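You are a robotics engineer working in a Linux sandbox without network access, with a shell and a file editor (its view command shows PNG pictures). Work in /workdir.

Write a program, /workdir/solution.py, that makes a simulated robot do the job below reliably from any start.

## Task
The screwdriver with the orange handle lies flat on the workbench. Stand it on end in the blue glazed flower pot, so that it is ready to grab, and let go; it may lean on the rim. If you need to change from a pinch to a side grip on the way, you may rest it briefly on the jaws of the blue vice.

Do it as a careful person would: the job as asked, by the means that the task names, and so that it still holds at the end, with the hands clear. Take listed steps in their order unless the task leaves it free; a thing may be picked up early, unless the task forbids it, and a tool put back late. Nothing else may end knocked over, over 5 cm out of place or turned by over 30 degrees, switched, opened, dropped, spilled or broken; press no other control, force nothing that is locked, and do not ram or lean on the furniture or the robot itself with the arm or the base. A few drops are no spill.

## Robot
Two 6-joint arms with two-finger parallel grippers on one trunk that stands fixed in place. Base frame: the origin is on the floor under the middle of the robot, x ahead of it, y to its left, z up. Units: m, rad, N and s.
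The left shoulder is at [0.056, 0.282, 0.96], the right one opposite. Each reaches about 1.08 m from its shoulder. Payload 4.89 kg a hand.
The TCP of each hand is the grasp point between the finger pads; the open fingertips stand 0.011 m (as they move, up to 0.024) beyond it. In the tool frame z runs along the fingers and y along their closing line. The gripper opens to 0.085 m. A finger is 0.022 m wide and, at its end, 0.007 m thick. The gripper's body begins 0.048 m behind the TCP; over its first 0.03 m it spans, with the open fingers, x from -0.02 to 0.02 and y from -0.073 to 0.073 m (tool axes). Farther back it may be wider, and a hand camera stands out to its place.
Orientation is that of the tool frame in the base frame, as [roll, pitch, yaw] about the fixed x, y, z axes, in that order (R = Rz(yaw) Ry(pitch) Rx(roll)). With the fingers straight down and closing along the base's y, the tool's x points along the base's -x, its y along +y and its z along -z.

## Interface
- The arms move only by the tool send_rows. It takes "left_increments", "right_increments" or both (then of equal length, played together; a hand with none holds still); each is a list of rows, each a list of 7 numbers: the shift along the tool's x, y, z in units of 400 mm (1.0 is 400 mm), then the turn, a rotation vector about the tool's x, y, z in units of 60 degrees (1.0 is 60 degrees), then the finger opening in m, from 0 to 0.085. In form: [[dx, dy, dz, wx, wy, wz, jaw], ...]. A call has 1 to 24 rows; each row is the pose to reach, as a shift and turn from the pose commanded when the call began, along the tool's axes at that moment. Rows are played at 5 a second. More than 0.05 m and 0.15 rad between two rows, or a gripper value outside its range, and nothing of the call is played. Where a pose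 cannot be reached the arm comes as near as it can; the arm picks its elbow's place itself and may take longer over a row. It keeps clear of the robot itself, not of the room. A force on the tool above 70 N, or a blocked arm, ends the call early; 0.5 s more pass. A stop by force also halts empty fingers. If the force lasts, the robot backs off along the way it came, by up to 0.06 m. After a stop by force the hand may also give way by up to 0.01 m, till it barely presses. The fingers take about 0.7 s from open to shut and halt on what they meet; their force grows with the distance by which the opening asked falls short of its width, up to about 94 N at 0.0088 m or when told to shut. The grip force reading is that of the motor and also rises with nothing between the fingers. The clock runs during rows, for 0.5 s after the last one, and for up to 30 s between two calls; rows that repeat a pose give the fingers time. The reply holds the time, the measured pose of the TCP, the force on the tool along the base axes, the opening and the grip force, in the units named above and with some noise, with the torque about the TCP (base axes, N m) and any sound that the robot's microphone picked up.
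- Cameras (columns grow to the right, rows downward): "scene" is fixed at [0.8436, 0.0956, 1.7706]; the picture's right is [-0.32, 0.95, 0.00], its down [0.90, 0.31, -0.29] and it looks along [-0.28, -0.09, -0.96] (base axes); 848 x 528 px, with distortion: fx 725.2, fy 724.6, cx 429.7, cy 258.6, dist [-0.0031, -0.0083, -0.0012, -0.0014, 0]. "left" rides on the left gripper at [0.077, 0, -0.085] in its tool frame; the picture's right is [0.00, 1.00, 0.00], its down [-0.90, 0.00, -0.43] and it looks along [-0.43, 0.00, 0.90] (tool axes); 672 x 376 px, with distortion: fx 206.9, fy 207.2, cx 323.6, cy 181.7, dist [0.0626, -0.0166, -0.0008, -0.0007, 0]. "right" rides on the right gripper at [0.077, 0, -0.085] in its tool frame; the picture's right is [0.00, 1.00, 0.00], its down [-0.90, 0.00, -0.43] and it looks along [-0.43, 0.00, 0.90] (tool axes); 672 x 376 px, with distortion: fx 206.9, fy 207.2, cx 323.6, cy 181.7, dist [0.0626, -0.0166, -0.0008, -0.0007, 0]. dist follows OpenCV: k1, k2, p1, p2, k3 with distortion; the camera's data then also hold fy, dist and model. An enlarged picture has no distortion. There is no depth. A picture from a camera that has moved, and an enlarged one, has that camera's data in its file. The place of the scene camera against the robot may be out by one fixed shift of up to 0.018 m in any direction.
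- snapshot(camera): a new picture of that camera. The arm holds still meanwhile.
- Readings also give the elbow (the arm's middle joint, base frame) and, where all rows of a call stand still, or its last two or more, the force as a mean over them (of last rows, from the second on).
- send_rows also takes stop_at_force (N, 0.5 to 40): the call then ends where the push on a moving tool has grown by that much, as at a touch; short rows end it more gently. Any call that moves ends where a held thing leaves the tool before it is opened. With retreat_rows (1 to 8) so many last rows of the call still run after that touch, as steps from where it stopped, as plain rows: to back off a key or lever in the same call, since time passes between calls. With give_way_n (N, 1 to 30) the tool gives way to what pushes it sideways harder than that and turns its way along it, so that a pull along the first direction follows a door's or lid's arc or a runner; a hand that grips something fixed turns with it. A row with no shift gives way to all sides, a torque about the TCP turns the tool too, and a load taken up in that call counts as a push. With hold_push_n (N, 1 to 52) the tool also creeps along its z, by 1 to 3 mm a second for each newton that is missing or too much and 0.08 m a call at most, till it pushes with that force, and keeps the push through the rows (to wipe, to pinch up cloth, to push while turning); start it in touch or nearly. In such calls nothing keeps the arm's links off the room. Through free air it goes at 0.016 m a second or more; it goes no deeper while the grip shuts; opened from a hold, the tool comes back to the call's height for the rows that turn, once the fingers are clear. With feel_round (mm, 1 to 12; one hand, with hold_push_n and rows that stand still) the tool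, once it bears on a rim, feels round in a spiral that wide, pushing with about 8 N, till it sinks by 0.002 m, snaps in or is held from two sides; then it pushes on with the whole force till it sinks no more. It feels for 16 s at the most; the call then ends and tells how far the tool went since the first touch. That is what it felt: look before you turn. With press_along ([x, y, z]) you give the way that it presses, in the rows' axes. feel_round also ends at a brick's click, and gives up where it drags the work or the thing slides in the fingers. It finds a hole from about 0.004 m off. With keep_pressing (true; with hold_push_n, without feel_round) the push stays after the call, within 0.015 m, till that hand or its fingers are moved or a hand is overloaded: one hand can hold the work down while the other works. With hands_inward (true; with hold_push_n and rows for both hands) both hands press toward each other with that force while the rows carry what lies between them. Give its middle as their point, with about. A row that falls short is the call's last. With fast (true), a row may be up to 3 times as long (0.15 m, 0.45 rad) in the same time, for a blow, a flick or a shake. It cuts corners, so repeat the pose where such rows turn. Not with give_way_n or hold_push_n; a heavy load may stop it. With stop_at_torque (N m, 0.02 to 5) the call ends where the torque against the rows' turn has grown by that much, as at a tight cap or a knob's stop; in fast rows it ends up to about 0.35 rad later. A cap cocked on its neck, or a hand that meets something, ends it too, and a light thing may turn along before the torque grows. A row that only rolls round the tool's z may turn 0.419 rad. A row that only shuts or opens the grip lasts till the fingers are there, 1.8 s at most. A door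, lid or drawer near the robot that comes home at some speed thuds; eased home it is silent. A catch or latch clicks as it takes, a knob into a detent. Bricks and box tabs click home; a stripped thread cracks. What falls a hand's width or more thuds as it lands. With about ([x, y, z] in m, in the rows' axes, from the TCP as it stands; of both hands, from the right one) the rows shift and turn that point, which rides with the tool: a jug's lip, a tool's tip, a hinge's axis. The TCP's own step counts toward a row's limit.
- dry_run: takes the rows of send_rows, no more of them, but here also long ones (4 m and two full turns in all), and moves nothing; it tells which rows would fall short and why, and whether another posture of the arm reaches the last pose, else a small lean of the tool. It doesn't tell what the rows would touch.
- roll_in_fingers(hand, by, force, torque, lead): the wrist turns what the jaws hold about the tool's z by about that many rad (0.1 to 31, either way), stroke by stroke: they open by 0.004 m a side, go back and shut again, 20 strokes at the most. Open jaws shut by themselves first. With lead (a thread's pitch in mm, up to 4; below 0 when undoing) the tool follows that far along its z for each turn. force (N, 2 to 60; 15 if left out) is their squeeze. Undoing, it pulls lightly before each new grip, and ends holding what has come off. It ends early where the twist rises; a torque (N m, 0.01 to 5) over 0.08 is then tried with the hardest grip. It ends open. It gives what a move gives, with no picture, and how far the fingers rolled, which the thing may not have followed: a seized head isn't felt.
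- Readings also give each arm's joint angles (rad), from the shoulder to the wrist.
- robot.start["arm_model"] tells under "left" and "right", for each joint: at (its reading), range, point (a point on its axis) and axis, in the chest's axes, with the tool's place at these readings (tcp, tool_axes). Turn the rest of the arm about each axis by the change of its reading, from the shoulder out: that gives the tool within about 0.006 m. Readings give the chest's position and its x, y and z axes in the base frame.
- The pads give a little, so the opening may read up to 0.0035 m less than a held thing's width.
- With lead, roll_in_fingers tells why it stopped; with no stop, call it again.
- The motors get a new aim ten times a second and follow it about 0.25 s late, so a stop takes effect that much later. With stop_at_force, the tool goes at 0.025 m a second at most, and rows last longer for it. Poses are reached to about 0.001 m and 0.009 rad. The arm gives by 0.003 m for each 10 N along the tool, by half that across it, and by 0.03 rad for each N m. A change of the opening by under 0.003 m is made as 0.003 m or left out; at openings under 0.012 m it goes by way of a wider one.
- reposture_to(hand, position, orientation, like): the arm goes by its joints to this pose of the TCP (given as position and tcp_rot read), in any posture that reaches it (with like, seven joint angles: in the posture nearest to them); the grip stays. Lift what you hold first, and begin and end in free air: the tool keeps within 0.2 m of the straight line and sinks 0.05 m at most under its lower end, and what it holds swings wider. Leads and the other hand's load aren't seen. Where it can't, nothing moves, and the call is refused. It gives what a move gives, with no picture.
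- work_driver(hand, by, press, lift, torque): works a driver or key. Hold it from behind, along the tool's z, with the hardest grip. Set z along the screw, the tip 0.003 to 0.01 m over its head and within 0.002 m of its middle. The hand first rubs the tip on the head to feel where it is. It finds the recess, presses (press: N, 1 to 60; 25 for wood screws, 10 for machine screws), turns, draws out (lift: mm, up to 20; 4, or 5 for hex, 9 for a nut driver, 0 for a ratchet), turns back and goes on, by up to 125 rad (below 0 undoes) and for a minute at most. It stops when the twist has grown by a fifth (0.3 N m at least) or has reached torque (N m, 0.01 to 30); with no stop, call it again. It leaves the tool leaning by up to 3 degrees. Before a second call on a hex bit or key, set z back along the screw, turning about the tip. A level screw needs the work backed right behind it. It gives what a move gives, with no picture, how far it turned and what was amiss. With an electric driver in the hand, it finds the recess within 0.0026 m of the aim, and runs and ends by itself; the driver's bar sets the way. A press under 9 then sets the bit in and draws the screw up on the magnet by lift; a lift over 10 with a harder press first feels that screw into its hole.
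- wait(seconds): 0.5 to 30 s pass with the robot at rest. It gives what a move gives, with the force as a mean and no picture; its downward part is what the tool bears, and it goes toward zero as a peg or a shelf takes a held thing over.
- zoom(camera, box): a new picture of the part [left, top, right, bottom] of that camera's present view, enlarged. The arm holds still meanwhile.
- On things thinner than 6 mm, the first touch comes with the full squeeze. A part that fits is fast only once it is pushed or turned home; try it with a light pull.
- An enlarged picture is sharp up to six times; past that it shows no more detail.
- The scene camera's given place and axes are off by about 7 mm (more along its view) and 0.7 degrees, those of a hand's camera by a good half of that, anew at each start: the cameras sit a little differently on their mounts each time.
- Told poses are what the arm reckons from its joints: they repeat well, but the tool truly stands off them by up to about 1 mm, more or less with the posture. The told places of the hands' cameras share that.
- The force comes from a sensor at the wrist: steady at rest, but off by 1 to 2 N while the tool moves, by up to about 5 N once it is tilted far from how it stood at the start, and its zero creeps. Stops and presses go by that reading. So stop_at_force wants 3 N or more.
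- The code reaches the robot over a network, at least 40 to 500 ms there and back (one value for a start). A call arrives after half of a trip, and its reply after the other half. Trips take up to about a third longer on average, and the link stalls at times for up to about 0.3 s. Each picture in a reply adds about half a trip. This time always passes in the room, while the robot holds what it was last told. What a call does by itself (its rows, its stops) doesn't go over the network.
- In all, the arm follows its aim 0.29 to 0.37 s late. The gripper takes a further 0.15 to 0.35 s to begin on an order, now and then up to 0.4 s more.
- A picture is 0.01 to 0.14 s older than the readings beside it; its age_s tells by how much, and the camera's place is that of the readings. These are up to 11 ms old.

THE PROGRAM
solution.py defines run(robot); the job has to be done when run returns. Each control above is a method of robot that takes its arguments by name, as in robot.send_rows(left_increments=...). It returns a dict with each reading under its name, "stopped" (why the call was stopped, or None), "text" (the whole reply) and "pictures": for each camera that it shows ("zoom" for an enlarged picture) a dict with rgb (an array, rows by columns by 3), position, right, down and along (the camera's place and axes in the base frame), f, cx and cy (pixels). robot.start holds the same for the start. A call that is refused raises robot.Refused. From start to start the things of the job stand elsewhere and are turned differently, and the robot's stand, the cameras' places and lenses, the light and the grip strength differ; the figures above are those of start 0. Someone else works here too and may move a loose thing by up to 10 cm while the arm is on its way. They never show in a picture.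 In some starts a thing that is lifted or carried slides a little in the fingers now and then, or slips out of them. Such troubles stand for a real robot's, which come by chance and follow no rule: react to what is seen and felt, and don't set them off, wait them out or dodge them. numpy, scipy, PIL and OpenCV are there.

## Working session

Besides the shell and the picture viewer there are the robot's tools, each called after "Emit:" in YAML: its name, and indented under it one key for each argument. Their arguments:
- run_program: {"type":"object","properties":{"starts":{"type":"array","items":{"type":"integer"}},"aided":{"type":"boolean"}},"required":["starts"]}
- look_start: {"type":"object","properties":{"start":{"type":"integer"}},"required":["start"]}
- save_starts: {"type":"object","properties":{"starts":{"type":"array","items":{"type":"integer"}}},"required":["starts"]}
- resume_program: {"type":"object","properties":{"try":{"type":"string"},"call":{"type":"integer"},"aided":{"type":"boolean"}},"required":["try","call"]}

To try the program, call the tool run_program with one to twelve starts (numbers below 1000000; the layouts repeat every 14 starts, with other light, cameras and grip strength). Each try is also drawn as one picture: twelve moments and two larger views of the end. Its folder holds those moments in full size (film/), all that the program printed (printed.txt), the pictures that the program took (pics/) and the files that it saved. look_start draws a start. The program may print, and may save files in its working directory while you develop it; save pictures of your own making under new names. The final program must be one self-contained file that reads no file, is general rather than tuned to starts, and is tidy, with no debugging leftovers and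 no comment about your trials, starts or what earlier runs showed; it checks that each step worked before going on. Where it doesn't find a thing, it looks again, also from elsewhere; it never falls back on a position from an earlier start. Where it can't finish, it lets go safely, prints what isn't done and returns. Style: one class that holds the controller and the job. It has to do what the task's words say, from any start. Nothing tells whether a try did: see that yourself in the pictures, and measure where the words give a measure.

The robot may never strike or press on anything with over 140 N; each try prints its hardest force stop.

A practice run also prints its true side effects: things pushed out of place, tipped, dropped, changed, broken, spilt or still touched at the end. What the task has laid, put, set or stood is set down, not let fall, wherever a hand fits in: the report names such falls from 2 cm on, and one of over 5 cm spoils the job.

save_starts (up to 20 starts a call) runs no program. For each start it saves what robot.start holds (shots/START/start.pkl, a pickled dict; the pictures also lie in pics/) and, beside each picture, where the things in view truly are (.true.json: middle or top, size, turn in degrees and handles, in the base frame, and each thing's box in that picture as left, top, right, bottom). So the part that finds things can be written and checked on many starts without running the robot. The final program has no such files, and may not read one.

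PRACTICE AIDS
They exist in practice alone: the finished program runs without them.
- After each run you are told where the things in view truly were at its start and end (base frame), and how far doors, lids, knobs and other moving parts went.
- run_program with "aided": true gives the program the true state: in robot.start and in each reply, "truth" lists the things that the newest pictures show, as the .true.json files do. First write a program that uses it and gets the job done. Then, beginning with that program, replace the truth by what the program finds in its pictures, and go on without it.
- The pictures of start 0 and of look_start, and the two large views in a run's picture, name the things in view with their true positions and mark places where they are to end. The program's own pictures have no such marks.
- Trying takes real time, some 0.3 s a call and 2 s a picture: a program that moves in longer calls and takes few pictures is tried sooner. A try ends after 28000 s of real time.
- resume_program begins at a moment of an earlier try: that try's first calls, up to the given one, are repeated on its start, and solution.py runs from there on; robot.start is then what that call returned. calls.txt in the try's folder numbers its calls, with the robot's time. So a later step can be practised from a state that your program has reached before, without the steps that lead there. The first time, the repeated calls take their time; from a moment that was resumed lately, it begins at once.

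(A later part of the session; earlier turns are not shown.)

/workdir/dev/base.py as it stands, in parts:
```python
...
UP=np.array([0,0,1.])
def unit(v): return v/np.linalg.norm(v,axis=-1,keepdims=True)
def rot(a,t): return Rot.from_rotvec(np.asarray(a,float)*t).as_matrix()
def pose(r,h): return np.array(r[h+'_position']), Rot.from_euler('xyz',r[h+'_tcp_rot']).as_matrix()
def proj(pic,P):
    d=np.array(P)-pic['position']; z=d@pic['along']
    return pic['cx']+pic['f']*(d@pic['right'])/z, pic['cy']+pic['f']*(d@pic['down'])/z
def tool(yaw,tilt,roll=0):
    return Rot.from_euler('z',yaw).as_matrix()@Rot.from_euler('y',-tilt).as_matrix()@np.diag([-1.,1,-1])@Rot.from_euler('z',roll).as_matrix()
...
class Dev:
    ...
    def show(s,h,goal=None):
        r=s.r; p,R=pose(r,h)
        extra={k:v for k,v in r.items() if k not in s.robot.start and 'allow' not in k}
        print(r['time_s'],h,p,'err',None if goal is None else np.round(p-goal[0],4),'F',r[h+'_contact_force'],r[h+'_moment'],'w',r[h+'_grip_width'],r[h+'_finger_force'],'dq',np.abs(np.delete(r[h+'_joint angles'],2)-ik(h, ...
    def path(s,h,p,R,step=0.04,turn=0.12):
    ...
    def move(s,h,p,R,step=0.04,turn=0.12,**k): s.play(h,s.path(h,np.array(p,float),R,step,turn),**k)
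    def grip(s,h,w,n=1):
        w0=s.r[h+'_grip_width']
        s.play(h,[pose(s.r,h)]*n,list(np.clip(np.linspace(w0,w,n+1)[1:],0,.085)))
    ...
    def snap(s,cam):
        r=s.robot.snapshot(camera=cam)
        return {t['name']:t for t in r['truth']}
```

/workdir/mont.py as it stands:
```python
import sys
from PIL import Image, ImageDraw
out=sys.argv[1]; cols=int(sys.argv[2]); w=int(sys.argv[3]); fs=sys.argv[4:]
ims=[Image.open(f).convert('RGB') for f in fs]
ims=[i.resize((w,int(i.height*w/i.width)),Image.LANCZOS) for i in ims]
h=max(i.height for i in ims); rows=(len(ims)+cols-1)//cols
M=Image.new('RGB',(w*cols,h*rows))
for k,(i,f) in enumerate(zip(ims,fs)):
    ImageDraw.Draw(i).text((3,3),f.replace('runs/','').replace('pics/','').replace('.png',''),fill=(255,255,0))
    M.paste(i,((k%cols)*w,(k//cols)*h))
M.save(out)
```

Emit:
run_program:
  starts: [1,12,11]
  aided: true

```text
start 1: the program ran to its end; ended at 69 s after 39 calls; force stops 0; side effects: none; picture: runs/003_start1/film.png
truly, at the start (base frame, m): cross screwdriver middle [0.903, -0.301, 0.896], turned -14.0 degrees; blue pot top [0.799, -0.056, 0.886], turned -15.0 degrees; bench vice handle middle [0.722, -0.448, 0.936], turned to 0.0 degrees (shut 0.0, open 360.0); bench vice jaw middle [0.772, -0.448, 0.962], slid to 0.0 (shut -0.02, open 0.052); glazed flower pot middle [0.799, -0.056, 0.925], turned -15.0 degrees; spanner middle [0.864, 0.207, 0.885], turned 1.0 degrees
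truly, at the end (base frame, m): cross screwdriver middle [0.924, -0.226, 0.896], turned -10.0 degrees; blue pot top [0.799, -0.056, 0.886], turned -15.0 degrees; glazed flower pot middle [0.799, -0.056, 0.925], turned -15.0 degrees; spanner middle [0.864, 0.207, 0.885], turned 1.0 degrees; bench vice jaw middle [0.772, -0.448, 0.962], slid to 0.0 (shut -0.02, open 0.052); oak offcut middle [1.069, -0.194, 0.911], turned -89.0 degrees; bench vice handle middle [0.722, -0.448, 0.936], turned to 0.0 degrees (shut 0.0, open 360.0)
truly, parts that move: bench vice handle turns from 0 (shut) to 360 (open) degrees: 0 at the start, 0 to 0 on the way, 0 at the end; bench vice jaw slides from -20 (shut) to 52 (open) mm: 0 at the start, 0 to 0 on the way, 0 at the end
1.13]}
{'name': 'cross screwdriver', 'centre': [0.924, -0.226, 0.896], 'size': [0.189, 0.031, 0.028], 'yaw': -10.0, 'tilt': 0, 'foot_top_z': [0.881, 0.91], 'handles': [[0.872, -0.217, 0.895]]}
48.7 right [ 0.7885 -0.0594  1.0267] err [0. 0. 0.] F [-0.5, -1.9, 1.1] [0.21, 0.03, 0.14] w 0.0853 0.0 dq 0.002 None {'left_mean force': [-0.15, 0.06, -0.14], 'right_mean force': [-0.59, -1.92, 1.11]}
{'name': 'cross screwdriver', 'centre': [0.924, -0.226, 0.896], 'size': [0.189, 0.031, 0.028], 'yaw': -10.0, 'tilt': 0, 'foot_top_z': [0.881, 0.91], 'handles': [[0.872, -0.217, 0.895]]}
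50.5 right [ 0.7452 -0.0731  1.1651] err [ 0.0008 -0.0004 -0.    ] F [0.1, -2.2, 0.7] [0.23, 0.05, 0.16] w 0.0853 0.1 dq 0.001 None {}
{'cross screwdriver': {'name': 'cross screwdriver', 'centre': [0.924, -0.226, 0.896], 'size': [0.189, 0.031, 0.028], 'yaw': -10.0, 'tilt': 0, 'foot_top_z': [0.881, 0.91], 'handles': [[0.872, -0.217, 0.895]]}, 'blue pot': {'name': 'blue pot', 'top': [0.799, -0.056, 0.886], 'size': [0.05, 0.05], 'yaw': -15.0}, 'glazed flower pot': {'name': 'glazed flower pot', 'centre': [0.799, -0.056, 0.925], 'size': [0.107, 0.107, 0.088], 'yaw': -15.0, 'tilt': 0, 'foot_top_z': [0.881, 0.969]}, 'spanner': {'name': 'spanner', 'centre': [0.864, 0.207, 0.885], 'size': [0.188, 0.032, 0.01], 'yaw': 1.0, 'tilt': 1, 'foot_top_z': [0.879, 0.891], 'handles': [[0.865, 0.206, 0.885]]}, 'bench vice jaw': {'name': 'bench vice jaw', 'centre': [0.772, -0.448, 0.962], 'moves': 'slides', 'axis': [1.0, 0.01, 0.0], 'now': 0.0, 'shut_open': [-0.02, 0.052]}, 'oak offcut': {'name': 'oak offcut', 'centre': [1.069, -0.194, 0.911], 'size': [0.11, 0.04, 0.06], 'yaw': -89.0, 'tilt': 0, 'foot_top_z': [0.881, 0.941]}, 'bench vice handle': {'name': 'bench vice handle', 'centre': [0.722, -0.448, 0.936], 'handles': [[0.719, -0.508, 0.936]], 'moves': 'turns', 'axis': [1.0, 0.01, 0.0], 'pivot': [0.746, -0.448, 0.936], 'now': 0.0, 'shut_open': [0.0, 360.0]}}
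{'name': 'cross screwdriver', 'centre': [0.924, -0.226, 0.896], 'size': [0.189, 0.031, 0.028], 'yaw': -10.0, 'tilt': 0, 'foot_top_z': [0.881, 0.91], 'handles': [[0.872, -0.217, 0.895]]}
{'name': 'cross screwdriver', 'centre': [0.924, -0.226, 0.896], 'size': [0.189, 0.031, 0.028], 'yaw': -10.0, 'tilt': 0, 'foot_top_z': [0.881, 0.91], 'handles': [[0.872, -0.217, 0.895]]}
{'name': 'cross screwdriver', 'centre': [0.924, -0.226, 0.896], 'size': [0.189, 0.031, 0.028], 'yaw': -10.0, 'tilt': 0, 'foot_top_z': [0.881, 0.91], 'handles': [[0.872, -0.217, 0.895]]}

start 12: the program ran to its end; ended at 65 s after 38 calls; force stops 0; side effects: none; picture: runs/003_start12/film.png
truly, at the start (base frame, m): cross screwdriver middle [0.776, -0.062, 0.887], turned 102.0 degrees; blue pot top [0.84, 0.148, 0.876], turned 97.0 degrees; bench vice handle middle [0.701, -0.369, 0.926], turned to 0.0 degrees (shut 0.0, open 360.0); bench vice jaw middle [0.751, -0.367, 0.952], slid to 0.0 (shut -0.02, open 0.052); glazed flower pot middle [0.84, 0.148, 0.919], turned 97.0 degrees; spanner middle [0.857, 0.36, 0.875], turned 3.0 degrees
truly, at the end (base frame, m): cross screwdriver middle [0.811, 0.131, 0.958], turned 38.0 degrees; blue pot top [0.839, 0.148, 0.876], turned 97.0 degrees; glazed flower pot middle [0.839, 0.148, 0.919], turned 97.0 degrees; spanner middle [0.857, 0.36, 0.875], turned 3.0 degrees; open wax tin middle [1.017, 0.264, 0.884], turned -87.0 degrees; pine board middle [1.056, 0.091, 0.88], turned -87.0 degrees; oak offcut middle [1.036, -0.101, 0.901], turned -87.0 degrees
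truly, parts that move: bench vice handle turns from 0 (shut) to 360 (open) degrees: 0 at the start, 0 to 0 on the way, 0 at the end; bench vice jaw slides from -20 (shut) to 52 (open) mm: 0 at the start, 0 to 0 on the way, 0 at the end; ultrasonic cleaner switch turns from 0 (shut) to 50 (open) degrees: -0 at the start, -0 to -0 on the way, -0 at the end
.002 None {'left_mean force': [-0.52, 0.33, 0.62], 'right_mean force': [-2.12, 0.58, -0.26]}
{'name': 'cross screwdriver', 'centre': [0.828, 0.14, 0.976], 'size': [0.207, 0.034, 0.031], 'yaw': 24.0, 'tilt': 101, 'foot_top_z': [0.87, 1.082], 'handles': [[0.817, 0.136, 1.032]]}
45.3 right [0.8311 0.1434 1.0443] err [-0.0002 -0.0001  0.0002] F [-2.2, 0.6, -0.2] [0.05, -0.18, -0.14] w 0.0851 0.0 dq 0.002 None {'left_mean force': [-0.53, 0.31, 0.57], 'right_mean force': [-2.21, 0.53, -0.28]}
{'name': 'cross screwdriver', 'centre': [0.828, 0.14, 0.976], 'size': [0.207, 0.034, 0.031], 'yaw': 24.0, 'tilt': 101, 'foot_top_z': [0.87, 1.082], 'handles': [[0.817, 0.136, 1.032]]}
47.1 right [0.7908 0.1216 1.1815] err [ 0.0002 -0.0005 -0.0008] F [-2.1, 0.9, -1.6] [0.09, -0.29, -0.18] w 0.0851 0.1 dq 0.002 None {}
{'cross screwdriver': {'name': 'cross screwdriver', 'centre': [0.811, 0.131, 0.958], 'size': [0.207, 0.034, 0.031], 'yaw': 38.0, 'tilt': 116, 'foot_top_z': [0.859, 1.057], 'handles': [[0.787, 0.112, 1.006]]}, 'blue pot': {'name': 'blue pot', 'top': [0.839, 0.148, 0.876], 'size': [0.055, 0.055], 'yaw': 97.0}, 'glazed flower pot': {'name': 'glazed flower pot', 'centre': [0.839, 0.148, 0.919], 'size': [0.118, 0.118, 0.096], 'yaw': 97.0, 'tilt': 0, 'foot_top_z': [0.871, 0.967]}, 'spanner': {'name': 'spanner', 'centre': [0.857, 0.36, 0.875], 'size': [0.179, 0.031, 0.009], 'yaw': 3.0, 'tilt': 1, 'foot_top_z': [0.869, 0.881], 'handles':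 [[0.858, 0.36, 0.875]]}, 'open wax tin': {'name': 'open wax tin', 'centre': [1.017, 0.264, 0.884], 'size': [0.08, 0.08, 0.026], 'yaw': -87.0, 'tilt': 0, 'foot_top_z': [0.871, 0.897]}, 'pine board': {'name': 'pine board', 'centre': [1.056, 0.091, 0.88], 'size': [0.24, 0.13, 0.018], 'yaw': -87.0, 'tilt': 0, 'foot_top_z': [0.871, 0.889]}, 'oak offcut': {'name': 'oak offcut', 'centre': [1.036, -0.101, 0.901], 'size': [0.11, 0.04, 0.06], 'yaw': -87.0, 'tilt': 0, 'foot_top_z': [0.871, 0.931]}}
{'name': 'cross screwdriver', 'centre': [0.811, 0.131, 0.958], 'size': [0.207, 0.034, 0.031], 'yaw': 38.0, 'tilt': 116, 'foot_top_z': [0.859, 1.057], 'handles': [[0.787, 0.112, 1.006]]}
{'name': 'cross screwdriver', 'centre': [0.811, 0.131, 0.958], 'size': [0.207, 0.034, 0.031], 'yaw': 38.0, 'tilt': 116, 'foot_top_z': [0.859, 1.057], 'handles': [[0.787, 0.112, 1.006]]}
{'name': 'cross screwdriver', 'centre': [0.811, 0.131, 0.958], 'size': [0.207, 0.034, 0.031], 'yaw': 38.0, 'tilt': 116, 'foot_top_z': [0.859, 1.057], 'handles': [[0.787, 0.112, 1.006]]}

start 11: the program ran to its end; ended at 66 s after 38 calls; force stops 0; side effects: none; picture: runs/003_start11/film.png
truly, at the start (base frame, m): cross screwdriver middle [0.913, -0.145, 0.886], turned 57.0 degrees; blue pot top [0.842, 0.175, 0.876], turned 102.0 degrees; bench vice handle middle [0.686, -0.485, 0.926], turned to 0.0 degrees (shut 0.0, open 360.0); bench vice jaw middle [0.736, -0.489, 0.952], slid to 0.0 (shut -0.02, open 0.052); glazed flower pot middle [0.842, 0.175, 0.916], turned 102.0 degrees
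truly, at the end (base frame, m): cross screwdriver middle [0.904, -0.063, 0.886], turned 60.0 degrees; blue pot top [0.842, 0.175, 0.876], turned 102.0 degrees; glazed flower pot middle [0.842, 0.175, 0.916], turned 102.0 degrees; spanner middle [0.903, 0.296, 0.875], turned -5.0 degrees; open wax tin middle [1.087, 0.098, 0.884], turned -95.0 degrees; bicycle sprocket middle [1.098, 0.233, 0.878], turned -5.0 degrees
truly, parts that move: bench vice handle turns from 0 (shut) to 360 (open) degrees: 0 at the start, 0 to 0.9 on the way, 0.9 at the end; bench vice jaw slides from -20 (shut) to 52 (open) mm: 0 at the start, 0 to 0 on the way, 0 at the end; ultrasonic cleaner switch turns from 0 (shut) to 50 (open) degrees: -0 at the start, -0 to -0 on the way, -0 at the end
, -0.03], 'right_mean force': [0.22, 1.1, 0.55], 'hardest press of base, trunk or arm so far': '75 N', 'stops so far': 3}
{'name': 'cross screwdriver', 'centre': [0.904, -0.063, 0.886], 'size': [0.194, 0.032, 0.029], 'yaw': 60.0, 'tilt': 0, 'foot_top_z': [0.871, 0.9], 'handles': [[0.878, -0.11, 0.885]]}
45.5 right [0.8149 0.159  1.0216] err [0. 0. 0.] F [0.5, 0.9, 0.5] [-0.08, 0.04, -0.04] w 0.0852 0.1 dq 0.002 None {'left_mean force': [-0.03, 0.04, -0.02], 'right_mean force': [0.18, 1.08, 0.53], 'hardest press of base, trunk or arm so far': '75 N', 'stops so far': 3}
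{'name': 'cross screwdriver', 'centre': [0.904, -0.063, 0.886], 'size': [0.194, 0.032, 0.029], 'yaw': 60.0, 'tilt': 0, 'foot_top_z': [0.871, 0.9], 'handles': [[0.878, -0.11, 0.885]]}
47.4 right [0.7744 0.1368 1.1597] err [-0.0005  0.     -0.0005] F [-0.2, 1.4, 0.4] [-0.13, -0.06, -0.12] w 0.0852 0.0 dq 0.001 None {'hardest press of base, trunk or arm so far': '75 N', 'stops so far': 3}
{'cross screwdriver': {'name': 'cross screwdriver', 'centre': [0.904, -0.063, 0.886], 'size': [0.194, 0.032, 0.029], 'yaw': 60.0, 'tilt': 0, 'foot_top_z': [0.871, 0.9], 'handles': [[0.878, -0.11, 0.885]]}, 'blue pot': {'name': 'blue pot', 'top': [0.842, 0.175, 0.876], 'size': [0.052, 0.052], 'yaw': 102.0}, 'glazed flower pot': {'name': 'glazed flower pot', 'centre': [0.842, 0.175, 0.916], 'size': [0.11, 0.11, 0.09], 'yaw': 102.0, 'tilt': 0, 'foot_top_z': [0.871, 0.961]}, 'spanner': {'name': 'spanner', 'centre': [0.903, 0.296, 0.875], 'size': [0.161, 0.028, 0.008], 'yaw': -5.0, 'tilt': 1, 'foot_top_z': [0.87, 0.88], 'handles': [[0.903, 0.295, 0.875]]}, 'open wax tin': {'name': 'open wax tin', 'centre': [1.087, 0.098, 0.884], 'size': [0.08, 0.08, 0.026], 'yaw': -95.0, 'tilt': 0, 'foot_top_z': [0.871, 0.897]}, 'bicycle sprocket': {'name': 'bicycle sprocket', 'centre': [1.098, 0.233, 0.878], 'size': [0.066, 0.068, 0.013], 'yaw': -5.0, 'tilt': 0, 'foot_top_z': [0.871, 0.884]}}
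{'name': 'cross screwdriver', 'centre': [0.904, -0.063, 0.886], 'size': [0.194, 0.032, 0.029], 'yaw': 60.0, 'tilt': 0, 'foot_top_z': [0.871, 0.9], 'handles': [[0.878, -0.11, 0.885]]}
{'name': 'cross screwdriver', 'centre': [0.904, -0.063, 0.886], 'size': [0.194, 0.032, 0.029], 'yaw': 60.0, 'tilt': 0, 'foot_top_z': [0.871, 0.9], 'handles': [[0.878, -0.11, 0.885]]}
{'name': 'cross screwdriver', 'centre': [0.904, -0.063, 0.886], 'size': [0.194, 0.032, 0.029], 'yaw': 60.0, 'tilt': 0, 'foot_top_z': [0.871, 0.9], 'handles': [[0.878, -0.11, 0.885]]}
```

```bash
cd /workdir && grep -v "^{'cross" runs/003_start12/printed.txt | sed -e "s/{'left_mean.*//" -e "s/'name': 'cross screwdriver', //" | cut -c1-260; echo; head -12 runs/003_start11/printed.txt | cut -c1-420
```

```text
ik (array([0.01237483, 0.80179693, 1.18074137, 1.81970419, 0.88879649,
       1.31583612]), np.float64(0.6789585526871342), np.float64(1.315836118662107))
5.2 right [ 0.7598 -0.15    1.1199] err [-0.0002  0.     -0.0001] F [-1.8, 1.1, -2.6] [0.12, -0.35, -0.16] w 0.0851 0.1 dq 0.001 None {}
10.7 right [ 0.789  -0.1241  1.0271] err [-0.0002  0.0002  0.0002] F [-2.4, -0.5, 0.2] [0.11, -0.27, -0.2] w 0.0851 0.2 dq 0.003 None {}
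12.4 right [ 0.7894 -0.1239  0.9361] err [ 0.0002  0.0004 -0.0008] F [-2.7, -0.6, 0.5] [0.09, -0.3, -0.2] w 0.0851 0.1 dq 0.002 None {}
14.0 right [ 0.7891 -0.1239  0.9366] err [-0.0003  0.      0.0005] F [-2.9, -0.5, 0.6] [0.07, -0.32, -0.23] w 0.0551 0.2 dq 0.001 None 
15.1 right [ 0.7893 -0.124   0.9054] err [0.0001 0.0003 0.0005] F [-3.2, -0.2, 0.9] [0.01, -0.37, -0.26] w 0.0551 0.0 dq 0.001 None {}
17.4 right [ 0.7889 -0.1241  0.8933] err [-0.0003  0.0002  0.0114] F [-3.3, -0.1, 1.5] [0.03, -0.4, -0.25] w 0.0551 0.5 dq 0.003 stopped in row 9 (right hand): the force on the tool changed by as much as was asked; the commanded pose now lies on the row's line
touch height 0.022299999999999986
18.4 right [ 0.7894 -0.1251  0.8967] err [ 0.0002 -0.0008 -0.0002] F [-3.1, -0.2, 0.6] [0.02, -0.33, -0.25] w 0.0551 0.1 dq 0.001 None {}
20.7 right [ 0.7894 -0.125   0.8968] err [0.     0.0001 0.0001] F [-2.2, -0.2, 0.1] [0.09, -0.3, -0.27] w 0.0338 44.7 dq 0.002 None 
{'centre': [0.776, -0.062, 0.887], 'size': [0.207, 0.034, 0.031], 'yaw': 102.0, 'tilt': 0, 'foot_top_z': [0.871, 0.902], 'handles': [[0.788, -0.118, 0.886]]}
22.7 right [ 0.7891 -0.1241  1.0572] err [-0.0001  0.0002  0.0003] F [-2.8, -0.2, -1.1] [0.05, -0.3, -0.23] w 0.0338 44.4 dq 0.002 None {}
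{'centre': [0.776, -0.061, 1.047], 'size': [0.207, 0.034, 0.031], 'yaw': 102.0, 'tilt': 0, 'foot_top_z': [1.031, 1.063], 'handles': [[0.788, -0.117, 1.046]]}
24.6 right [ 0.7893 -0.1241  1.0571] err None F [-2.8, -0.1, -1.3] [0.05, -0.3, -0.24] w 0.0338 44.7 dq 0.001 None 
axis [ 0.00127653  0.00159369 -0.99999792] (array([4.90112148e-01, 8.56219005e-01, 1.01374559e+00, 2.74262922e+00,
       1.57091493e+00, 9.95172765e-05]), np.float64(0.714455651801283), np.float64(9.951727651262903e-05))
30.1 right [ 0.7894 -0.1242  1.1567] err [ 0.0002  0.0001 -0.0002] F [-2.3, 0.2, -1.9] [0.11, -0.24, -0.1] w 0.0338 44.4 dq 0.002 None {}
33.1 right [0.8326 0.1424 1.1632] err [ 0.0015 -0.0008 -0.0007] F [-1.9, 0.1, -1.7] [0.11, -0.19, -0.12] w 0.0338 44.4 dq 0.001 None {}
{'centre': [0.842, 0.147, 1.099], 'size': [0.207, 0.034, 0.031], 'yaw': 4.0, 'tilt': 90, 'foot_top_z': [0.995, 1.203], 'handles': [[0.842, 0.147, 1.156]]}
36.2 right [0.8303 0.1441 1.0558] err [-0.0008  0.0009 -0.0001] F [-1.7, 0.1, -1.4] [0.09, -0.14, -0.09] w 0.0338 44.4 dq 0.002 None {}
39.1 right [0.8314 0.1436 1.0439] err [0.0003 0.0004 0.012 ] F [-1.8, 0.7, -0.1] [0.08, -0.22, -0.14] w 0.0338 44.1 dq 0.002 stopped in row 12 (right hand): the force on the tool changed by as much as was asked; the commanded pose now lies on the row's line, a
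{'centre': [0.841, 0.148, 0.98], 'size': [0.207, 0.034, 0.031], 'yaw': 8.0, 'tilt': 90, 'foot_top_z': [0.876, 1.083], 'handles': [[0.841, 0.149, 1.037]]}
tip [1.01108412e-03 2.62642235e-04 4.45364027e-05]
41.6 right [0.8313 0.1435 1.0441] err [-0.0001 -0.0001  0.0002] F [-2.3, 0.7, -0.7] [0.04, -0.23, -0.17] w 0.0407 0.1 dq 0.002 None 
{'centre': [0.828, 0.14, 0.976], 'size': [0.207, 0.034, 0.031], 'yaw': 24.0, 'tilt': 101, 'foot_top_z': [0.87, 1.082], 'handles': [[0.817, 0.136, 1.032]]}
45.3 right [0.8311 0.1434 1.0443] err [-0.0002 -0.0001  0.0002] F [-2.2, 0.6, -0.2] [0.05, -0.18, -0.14] w 0.0851 0.0 dq 0.002 None 
{'centre': [0.828, 0.14, 0.976], 'size': [0.207, 0.034, 0.031], 'yaw': 24.0, 'tilt': 101, 'foot_top_z': [0.87, 1.082], 'handles': [[0.817, 0.136, 1.032]]}
47.1 right [0.7908 0.1216 1.1815] err [ 0.0002 -0.0005 -0.0008] F [-2.1, 0.9, -1.6] [0.09, -0.29, -0.18] w 0.0851 0.1 dq 0.002 None {}
{'centre': [0.811, 0.131, 0.958], 'size': [0.207, 0.034, 0.031], 'yaw': 38.0, 'tilt': 116, 'foot_top_z': [0.859, 1.057], 'handles': [[0.787, 0.112, 1.006]]}
{'centre': [0.811, 0.131, 0.958], 'size': [0.207, 0.034, 0.031], 'yaw': 38.0, 'tilt': 116, 'foot_top_z': [0.859, 1.057], 'handles': [[0.787, 0.112, 1.006]]}
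{'centre': [0.811, 0.131, 0.958], 'size': [0.207, 0.034, 0.031], 'yaw': 38.0, 'tilt': 116, 'foot_top_z': [0.859, 1.057], 'handles': [[0.787, 0.112, 1.006]]}

ik (array([-0.05448696,  0.80521794,  1.33278327,  2.53393057,  0.97960233,
        2.21428432]), np.float64(0.6425327110026677), np.float64(2.2142843227735565))
5.2 right [ 0.7601 -0.1498  1.1198] err [ 0.0001  0.0002 -0.0002] F [-0.1, 2.5, 2.5] [-0.09, 0.18, -0.32] w 0.0852 0.1 dq 0.001 None {}
9.9 right [ 0.8804 -0.1957  1.0275] err [ 0.0001 -0.0004  0.0006] F [-0.5, 0.0, -0.1] [0.05, -0.11, -0.04] w 0.0852 0.1 dq 0.002 None {}
11.7 right [ 0.8805 -0.1957  0.9368] err [ 0.0002 -0.0004 -0.0001] F [-0.2, -0.1, -0.4] [0.1, -0.08, -0.01] w 0.0852 0.0 dq 0.001 None {}
13.6 right [ 0.8804 -0.1956  0.9371] err [-0.0001  0.0001  0.0003] F [-0.5, 0.2, -0.3] [0.06, -0.1, -0.04] w 0.0553 0.0 dq 0.002 None {'left_mean force': [0.27, 0.03, -0.09], 'right_mean force': [-0.21, 0.09, -0.2]}
14.8 right [ 0.8809 -0.1941  0.9181] err [0.0006 0.0012 0.0132] F [-0.3, 0.4, -0.3] [0.01, -0.1, -0.07] w 0.0553 0.0 dq 0.002 stopped in row 1 (right hand): the arm was blocked (forearm on something outside); the commanded pose is now the measured one {'the right forearm leant on something, up to 53 N': '', 'stops so far': 1, 'stopped in row 1 (right hand)': 'the arm was blocked (forearm on something outside); the co
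18.2 right [ 0.8792 -0.1957  0.9299] err [-0.0011 -0.0004  0.048 ] F [0.3, 0.3, -0.7] [0.06, -0.07, -0.03] w 0.0553 0.2 dq 0.002 stopped in row 10 (right hand): the arm was blocked (forearm on something outside); the commanded pose is now the measured one {'the right forearm leant on something, up to 75 N': '', 'hardest press of base, trunk or arm so far': '75 N', 'stops so far': 2, 'stopped in row 10 (right hand)': 
touch height 0.05889999999999995
19.3 right [ 0.8796 -0.1952  0.9174] err [-0.0007  0.0001  0.0205] F [-0.6, 0.5, -0.1] [0.0, -0.13, -0.1] w 0.0553 0.0 dq 0.002 stopped in row 1 (right hand): the arm was blocked (forearm on something outside); the commanded pose is now the measured one {'the right forearm leant on something, up to 43 N': '', 'hardest press of base, trunk or arm so far': '75 N', 'stops so far': 3, 'stopped in row 1 (right hand)': 'th
21.6 right [ 0.8795 -0.1952  0.9174] err [-0.0001  0.      0.    ] F [-0.2, 0.1, -0.3] [0.04, -0.09, -0.01] w 0.0 75.5 dq 0.002 None {'left_mean force': [0.37, 0.19, -0.16], 'right_mean force': [-0.35, 0.32, -0.1], 'the right forearm leant on something, up to 12 N': '', 'hardest press of base, trunk or arm so far': '75 N', 'stops so far': 3}
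{'name': 'cross screwdriver', 'centre': [0.904, -0.063, 0.886], 'size': [0.194, 0.032, 0.029], 'yaw': 60.0, 'tilt': 0, 'foot_top_z': [0.871, 0.9], 'handles': [[0.878, -0.11, 0.885]]}
```

View /workdir/runs/003_start12/film.png

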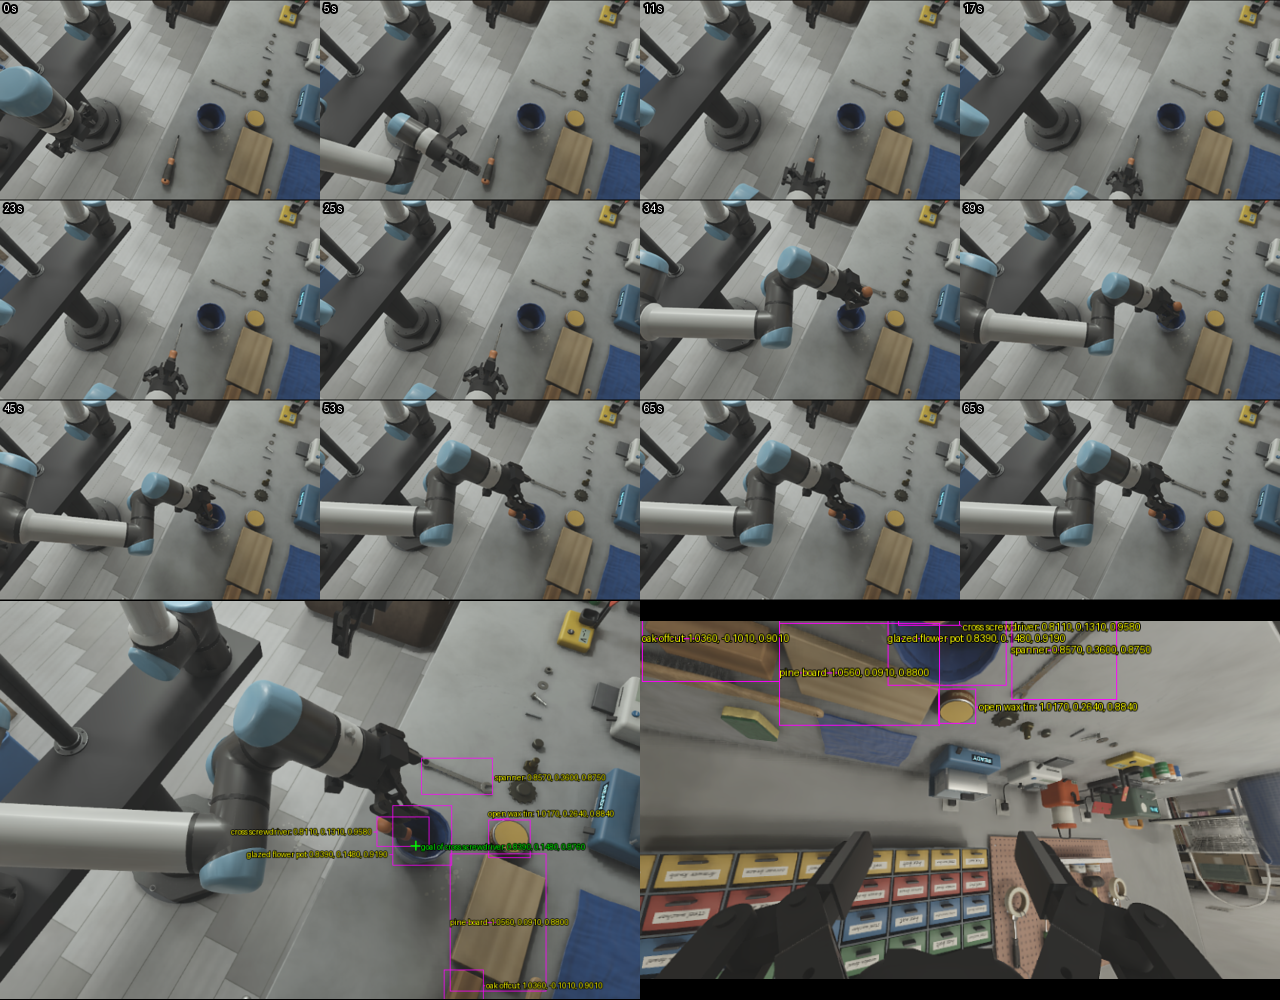

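```bash
cd /workdir && ls runs/003_start12/pics/*.png | xargs -n1 basename | tr '\n' ' '; P=runs/003_start12/pics; python3 mont.py my/m.png 3 560 $(ls $P/*right.png | sed -n '2,9p') $(ls $P/*zoom.png | tail -1); cat $P/003_zoom.json; ls runs/003_start1/pics/*zoom.png | head -1
```

```text
000_left.png 000_right.png 000_scene.png 003_scene.png 004_zoom.png 007_right.png 009_right.png 015_right.png 017_right.png 020_right.png 022_scene.png 026_right.png 027_left.png 028_scene.png 032_right.png 034_right.png 037_right.png 039_right.png 042_zoom.png 045_zoom.png 048_zoom.png runs/003_start1/pics/003_zoom.pngcat: runs/003_start12/pics/003_zoom.json: No such file or directory
```

View /workdir/my/m.png

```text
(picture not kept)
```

```bash
cd /workdir && cat > dev/grid.py <<'E'
import json,cv2,numpy as np,sys
sys.path.insert(0,'dev')
from base import *
f='runs/003_start11/pics/002_scene'
pic={k:(np.array(v) if isinstance(v,list) else v) for k,v in json.load(open(f+'.json')).items()}
im=cv2.imread(f+'.png')
p=np.array([0.76,-0.15,1.12]);R=tool(0,np.radians(88),np.pi/2)
s=2500
zs=np.arange(-0.32,0.04,1/s); xs=np.arange(-0.17,0.13,1/s)
Z,X=np.meshgrid(zs,xs)
P=p+X[...,None]*R[:,0]+Z[...,None]*R[:,2]
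u,v=proj(pic,P)
o=cv2.remap(im,u.astype('f4'),v.astype('f4'),cv2.INTER_CUBIC)
o=(255*(o/255.)**0.6).astype('u1')
for z in np.arange(-0.32,0.04,0.02):
    k=int((z+0.32)*s); cv2.line(o,(k,0),(k,o.shape[0]),(0,200,255),1); cv2.putText(o,'%d'%round(z*1000),(k+2,12),0,0.4,(0,0,255))
for x in np.arange(-0.16,0.13,0.02):
    k=int((x+0.17)*s); cv2.line(o,(0,k),(o.shape[1],k),(0,200,255),1); cv2.putText(o,'%d'%round(x*1000),(2,k-2),0,0.4,(0,0,255))
cv2.imwrite('my/g.png',o)
E
python3 dev/grid.py
```

```text
Traceback (most recent call last):
  File "/workdir/dev/grid.py", line 5, in <module>
    pic={k:(np.array(v) if isinstance(v,list) else v) for k,v in json.load(open(f+'.json')).items()}
                                                                           ~~~~^^^^^^^^^^^
FileNotFoundError: [Errno 2] No such file or directory: 'runs/003_start11/pics/002_scene.json'
```

View /workdir/my/g.png

```text
The path /workdir/my/g.png does not exist. Please provide a valid path.
```

```bash
cd /workdir && f=$(ls runs/003_start11/pics/*scene.png | sed -n 2p); sed -i "s#runs/003_start11/pics/002_scene#${f%.png}#" dev/grid.py && python3 dev/grid.py; sed -n '20,27p' runs/003_start12/calls.txt; grep -c . runs/003_start1/printed.txt; sed -n 2,4p runs/003_start1/printed.txt | cut -c1-300
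```

```text
20 33.1 s send_rows
21 33.3 s snapshot
22 33.5 s snapshot
23 33.8 s snapshot
24 36.2 s send_rows
25 39.1 s send_rows
26 39.3 s snapshot
27 41.6 s send_rows
34
       -2.90736427]), np.float64(0.5700940527582828), np.float64(-2.9073642685608654))
4.9 right [ 0.7599 -0.149   1.12  ] err [-0.0001  0.001   0.    ] F [-0.8, -3.4, 2.0] [0.17, 0.21, 0.44] w 0.0853 0.0 dq 0.001 None {}
11.2 right [ 0.8118 -0.2328  1.0701] err [ 0.0002 -0.0011 -0.0001] F [-0.4, -1.5, 0.7] [0.21, 0.0, 0.16] w 0.0853 0.1 dq 0.001 None {}
```

View /workdir/my/g.png

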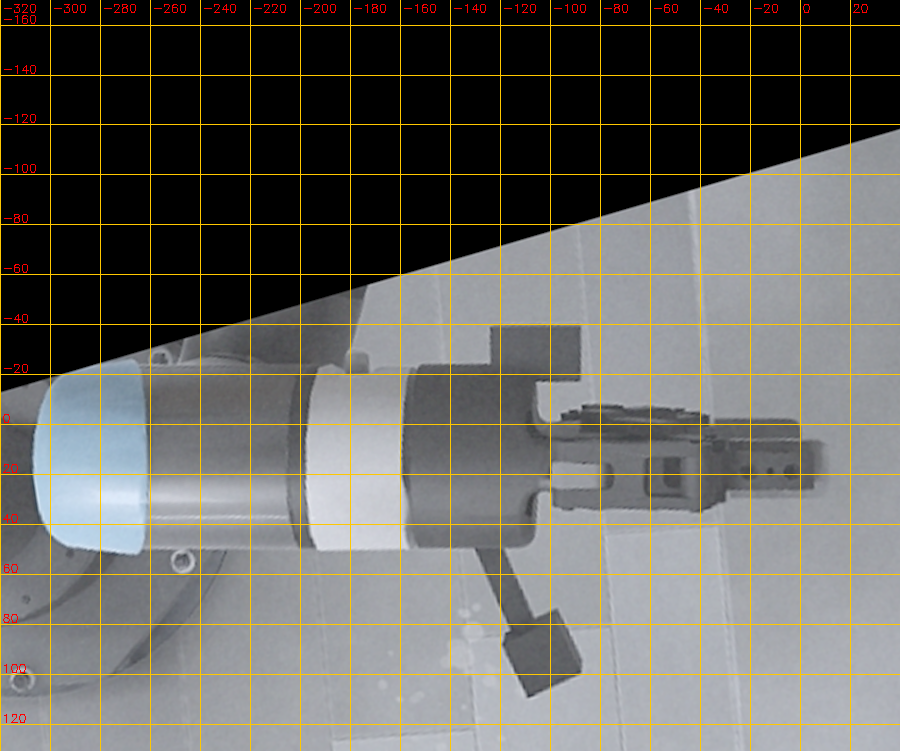

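```bash
cd /workdir && cat > dev/exp2.py <<'E'
def run(robot):
    D=Dev(robot); h='right'; D.show=lambda *a:None
    def state(tag,cam='scene'):
        T=D.snap(cam); sd=T['cross screwdriver']; c=np.array(T['blue pot']['top'])
        a=unit(np.array(sd['handles'][0])-sd['centre']); tip=np.array(sd['centre'])-a*sd['size'][0]/2
        print(tag,D.r['time_s'],'lean %.0f az %.0f'%(np.degrees(np.arccos(a[2])),np.degrees(np.arctan2(a[1],a[0]))),'tip',np.round((tip-c)*1000),sd['centre'],sd['tilt'],c,D.r[h+'_contact_force'])
        return tip,c
    tip,c=state('begin')
    p,R=pose(D.r,h); tipT=R.T@(tip-p)
    f=unit(R[:,2]*[1,1,0]); d=rot(UP,np.radians(AZ))@f
    R1=rot(np.cross(UP,d),np.radians(LEAN))@R
    t=c-d*OFF
    D.move(h,t+[0,0,0.008]-R1@tipT,R1,step=0.01,turn=0.06)
    D.move(h,t-[0,0,0.012]-R1@tipT,R1,step=0.001,stop_at_force=3); state('down',h)
    p2,R2=pose(D.r,h)
    D.grip(h,0.038,2); state('eased',h)
    D.grip(h,0.07,10); state('open',h)
    D.move(h,p2-R2[:,2]*0.08+[0,0,0.02],R2); state('away',h)
    for i in range(2):
        D.r=robot.wait(seconds=20); state('wait')
E
(cat dev/base.py dev/exp2.py; echo "AZ,LEAN,OFF=90,23,0.005") > solution.py
```

```text
(no output)
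```

Emit:
resume_program:
  try: "003_start12"
  call: 24
  aided: true

```text
start 12: the program ran to its end; ended at 92 s after 14 calls; force stops 0; side effects: none; picture: runs/004_start12/film.png
truly, at the start (base frame, m): cross screwdriver middle [0.776, -0.062, 0.887], turned 102.0 degrees; blue pot top [0.84, 0.148, 0.876], turned 97.0 degrees; bench vice handle middle [0.701, -0.369, 0.926], turned to 0.0 degrees (shut 0.0, open 360.0); bench vice jaw middle [0.751, -0.367, 0.952], slid to 0.0 (shut -0.02, open 0.052); glazed flower pot middle [0.84, 0.148, 0.919], turned 97.0 degrees; spanner middle [0.857, 0.36, 0.875], turned 3.0 degrees
truly, at the end (base frame, m): cross screwdriver middle [0.812, 0.148, 0.959], turned 11.0 degrees; blue pot top [0.84, 0.147, 0.876], turned 97.0 degrees; glazed flower pot middle [0.84, 0.147, 0.919], turned 97.0 degrees; spanner middle [0.857, 0.36, 0.875], turned 3.0 degrees; open wax tin middle [1.017, 0.264, 0.884], turned -87.0 degrees; pine board middle [1.056, 0.091, 0.88], turned -87.0 degrees; bicycle sprocket middle [1.009, 0.399, 0.877], turned 3.0 degrees; brass hose union middle [1.005, 0.468, 0.891], turned 3.0 degrees
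truly, parts that move: bench vice handle turns from 0 (shut) to 360 (open) degrees: 0 at the start, 0 to 0 on the way, 0 at the end; bench vice jaw slides from -20 (shut) to 52 (open) mm: 0 at the start, 0 to 0 on the way, 0 at the end; ultrasonic cleaner switch turns from 0 (shut) to 50 (open) degrees: -0 at the start, -0 to -0 on the way, -0 at the end
begin 36.2 lean 0 az 0 tip [ 0.  1. 12.] [0.84, 0.149, 0.992] 90 [0.84  0.148 0.876] [-1.7, 0.1, -1.4]
down 43.7 lean 41 az -169 tip [38. 14.  4.] [0.812, 0.148, 0.959] 70 [0.84  0.147 0.876] [-1.1, 0.2, -0.6]
eased 45.7 lean 41 az -169 tip [38. 14.  4.] [0.812, 0.148, 0.959] 70 [0.84  0.147 0.876] [-1.7, 0.5, -0.6]
open 48.7 lean 41 az -169 tip [38. 14.  4.] [0.812, 0.148, 0.959] 70 [0.84  0.147 0.876] [-1.3, 0.6, -0.8]
away 50.4 lean 41 az -169 tip [38. 14.  4.] [0.812, 0.148, 0.959] 70 [0.84  0.147 0.876] [-1.1, 1.1, -1.1]
wait 71.2 lean 41 az -169 tip [38. 14.  4.] [0.812, 0.148, 0.959] 70 [0.84  0.147 0.876] [-1.3, 1.1, -1.0]
wait 92.1 lean 41 az -169 tip [38. 14.  4.] [0.812, 0.148, 0.959] 70 [0.84  0.147 0.876] [-1.4, 1.2, -1.1]
```

```bash
cd /workdir && cat runs/004_start12/calls.txt | tail -14 | head -6; python3 mont.py my/m.png 3 500 $(ls runs/004_start12/pics/*right.png | tail -5) $(ls runs/004_start12/pics/*scene.png | tail -1); sed -i 's/; D.show=lambda \*a:None//' dev/exp2.py; sed -i "s/extra={k:v for k,v in r.items() if k not in s.robot.start and 'allow' not in k}/extra={k:v for k,v in r.items() if k not in s.robot.start and 'allow' not in k and 'mean' not in k and 'stopped' not in k}/" dev/base.py; (cat dev/base.py dev/exp2.py; echo "AZ,LEAN,OFF=90,23,0.005") > solution.py
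```

```text
25 36.3 s snapshot
26 38.7 s send_rows
27 43.7 s send_rows
28 43.8 s snapshot
29 45.7 s send_rows
30 45.8 s snapshot
```

View /workdir/my/m.png

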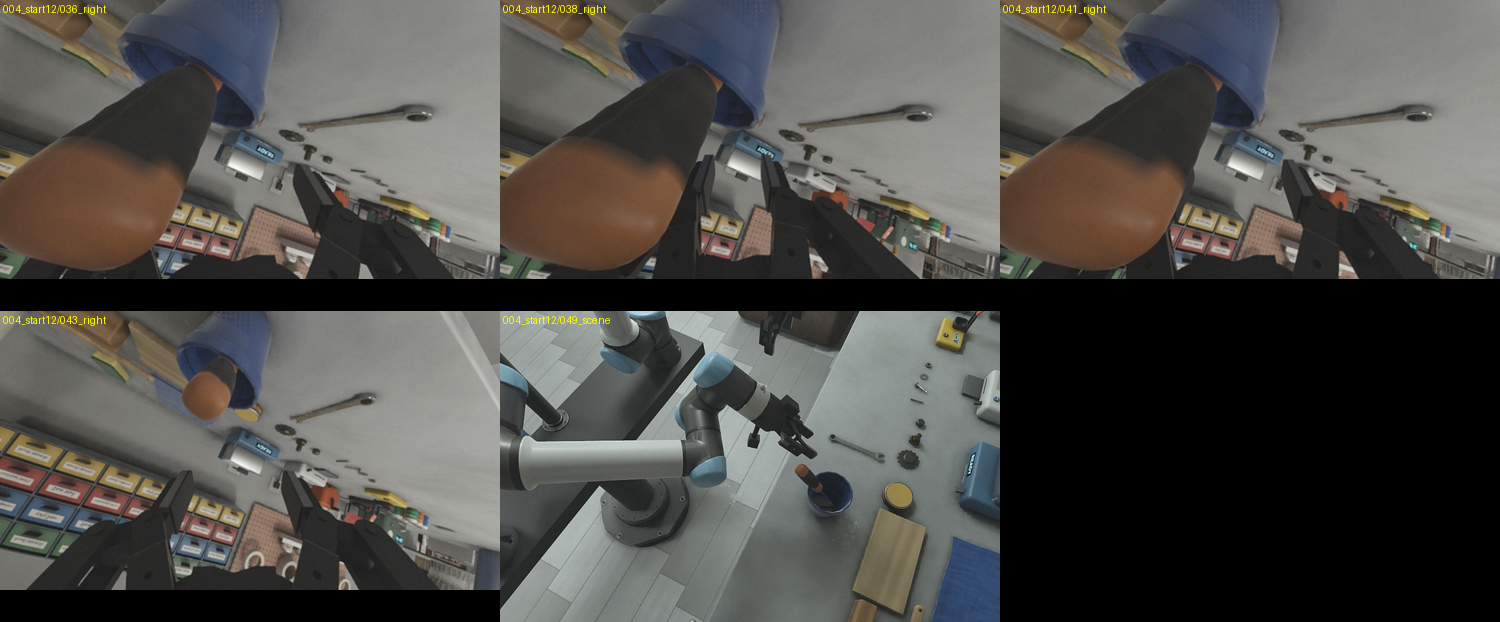

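Emit:
resume_program:
  try: "003_start12"
  call: 24
  aided: true

```text
start 12: the program ran to its end; ended at 92 s after 14 calls; force stops 0; side effects: none; picture: runs/005_start12/film.png
truly, at the start (base frame, m): cross screwdriver middle [0.776, -0.062, 0.887], turned 102.0 degrees; blue pot top [0.84, 0.148, 0.876], turned 97.0 degrees; bench vice handle middle [0.701, -0.369, 0.926], turned to 0.0 degrees (shut 0.0, open 360.0); bench vice jaw middle [0.751, -0.367, 0.952], slid to 0.0 (shut -0.02, open 0.052); glazed flower pot middle [0.84, 0.148, 0.919], turned 97.0 degrees; spanner middle [0.857, 0.36, 0.875], turned 3.0 degrees
truly, at the end (base frame, m): cross screwdriver middle [0.814, 0.142, 0.96], turned 12.0 degrees; blue pot top [0.839, 0.148, 0.876], turned 96.0 degrees; glazed flower pot middle [0.839, 0.148, 0.919], turned 96.0 degrees; spanner middle [0.857, 0.36, 0.875], turned 3.0 degrees; open wax tin middle [1.017, 0.264, 0.884], turned -87.0 degrees; pine board middle [1.056, 0.091, 0.88], turned -87.0 degrees; bicycle sprocket middle [1.009, 0.399, 0.877], turned 3.0 degrees; brass hose union middle [1.005, 0.468, 0.891], turned 3.0 degrees
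truly, parts that move: bench vice handle turns from 0 (shut) to 360 (open) degrees: 0 at the start, 0 to 0 on the way, 0 at the end; bench vice jaw slides from -20 (shut) to 52 (open) mm: 0 at the start, 0 to 0 on the way, 0 at the end; ultrasonic cleaner switch turns from 0 (shut) to 50 (open) degrees: -0 at the start, -0 to -0 on the way, -0 at the end
begin 36.2 lean 0 az 0 tip [ 0.  1. 12.] [0.84, 0.149, 0.992] 90 [0.84  0.148 0.876] [-1.7, 0.1, -1.4]
38.6 right [0.8022 0.196  1.0388] err [-0.0002 -0.0005  0.0007] F [-1.0, 0.6, -1.2] [0.07, -0.18, -0.08] w 0.0851 0.2 dq 0.002 None {}
43.7 right [0.8027 0.1966 1.0181] err [0.0003 0.0001 0.    ] F [-1.3, 0.5, -0.5] [0.05, -0.13, -0.06] w 0.0851 0.1 dq 0.002 None {}
down 43.7 lean 42 az -168 tip [43.  8.  7.] [0.814, 0.142, 0.96] 49 [0.839 0.148 0.876] [-1.3, 0.5, -0.5]
45.7 right [0.8027 0.1965 1.0182] err [ 0.     -0.0001  0.0001] F [-1.9, 0.7, -0.6] [0.03, -0.19, -0.1] w 0.0384 0.1 dq 0.003 None {}
eased 45.7 lean 42 az -168 tip [43.  8.  7.] [0.814, 0.142, 0.96] 49 [0.839 0.148 0.876] [-1.9, 0.7, -0.6]
48.7 right [0.8027 0.1966 1.0182] err [0.     0.0001 0.    ] F [-1.5, 0.9, -0.8] [0.02, -0.18, -0.11] w 0.0699 0.0 dq 0.003 None {}
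open 48.7 lean 42 az -168 tip [43.  8.  7.] [0.814, 0.142, 0.96] 49 [0.839 0.148 0.876] [-1.5, 0.9, -0.8]
50.4 right [0.7384 0.1854 1.0842] err [-0.0005  0.0001 -0.0009] F [-1.2, 1.1, -1.1] [0.01, -0.17, -0.15] w 0.0699 0.0 dq 0.002 None {}
away 50.4 lean 42 az -168 tip [43.  8.  7.] [0.814, 0.142, 0.96] 49 [0.839 0.148 0.876] [-1.2, 1.1, -1.1]
wait 71.2 lean 42 az -168 tip [43.  8.  7.] [0.814, 0.142, 0.96] 49 [0.839 0.148 0.876] [-1.0, 1.3, -1.0]
wait 92.1 lean 42 az -168 tip [43.  8.  7.] [0.814, 0.142, 0.96] 49 [0.839 0.148 0.876] [-1.1, 0.7, -1.1]
```

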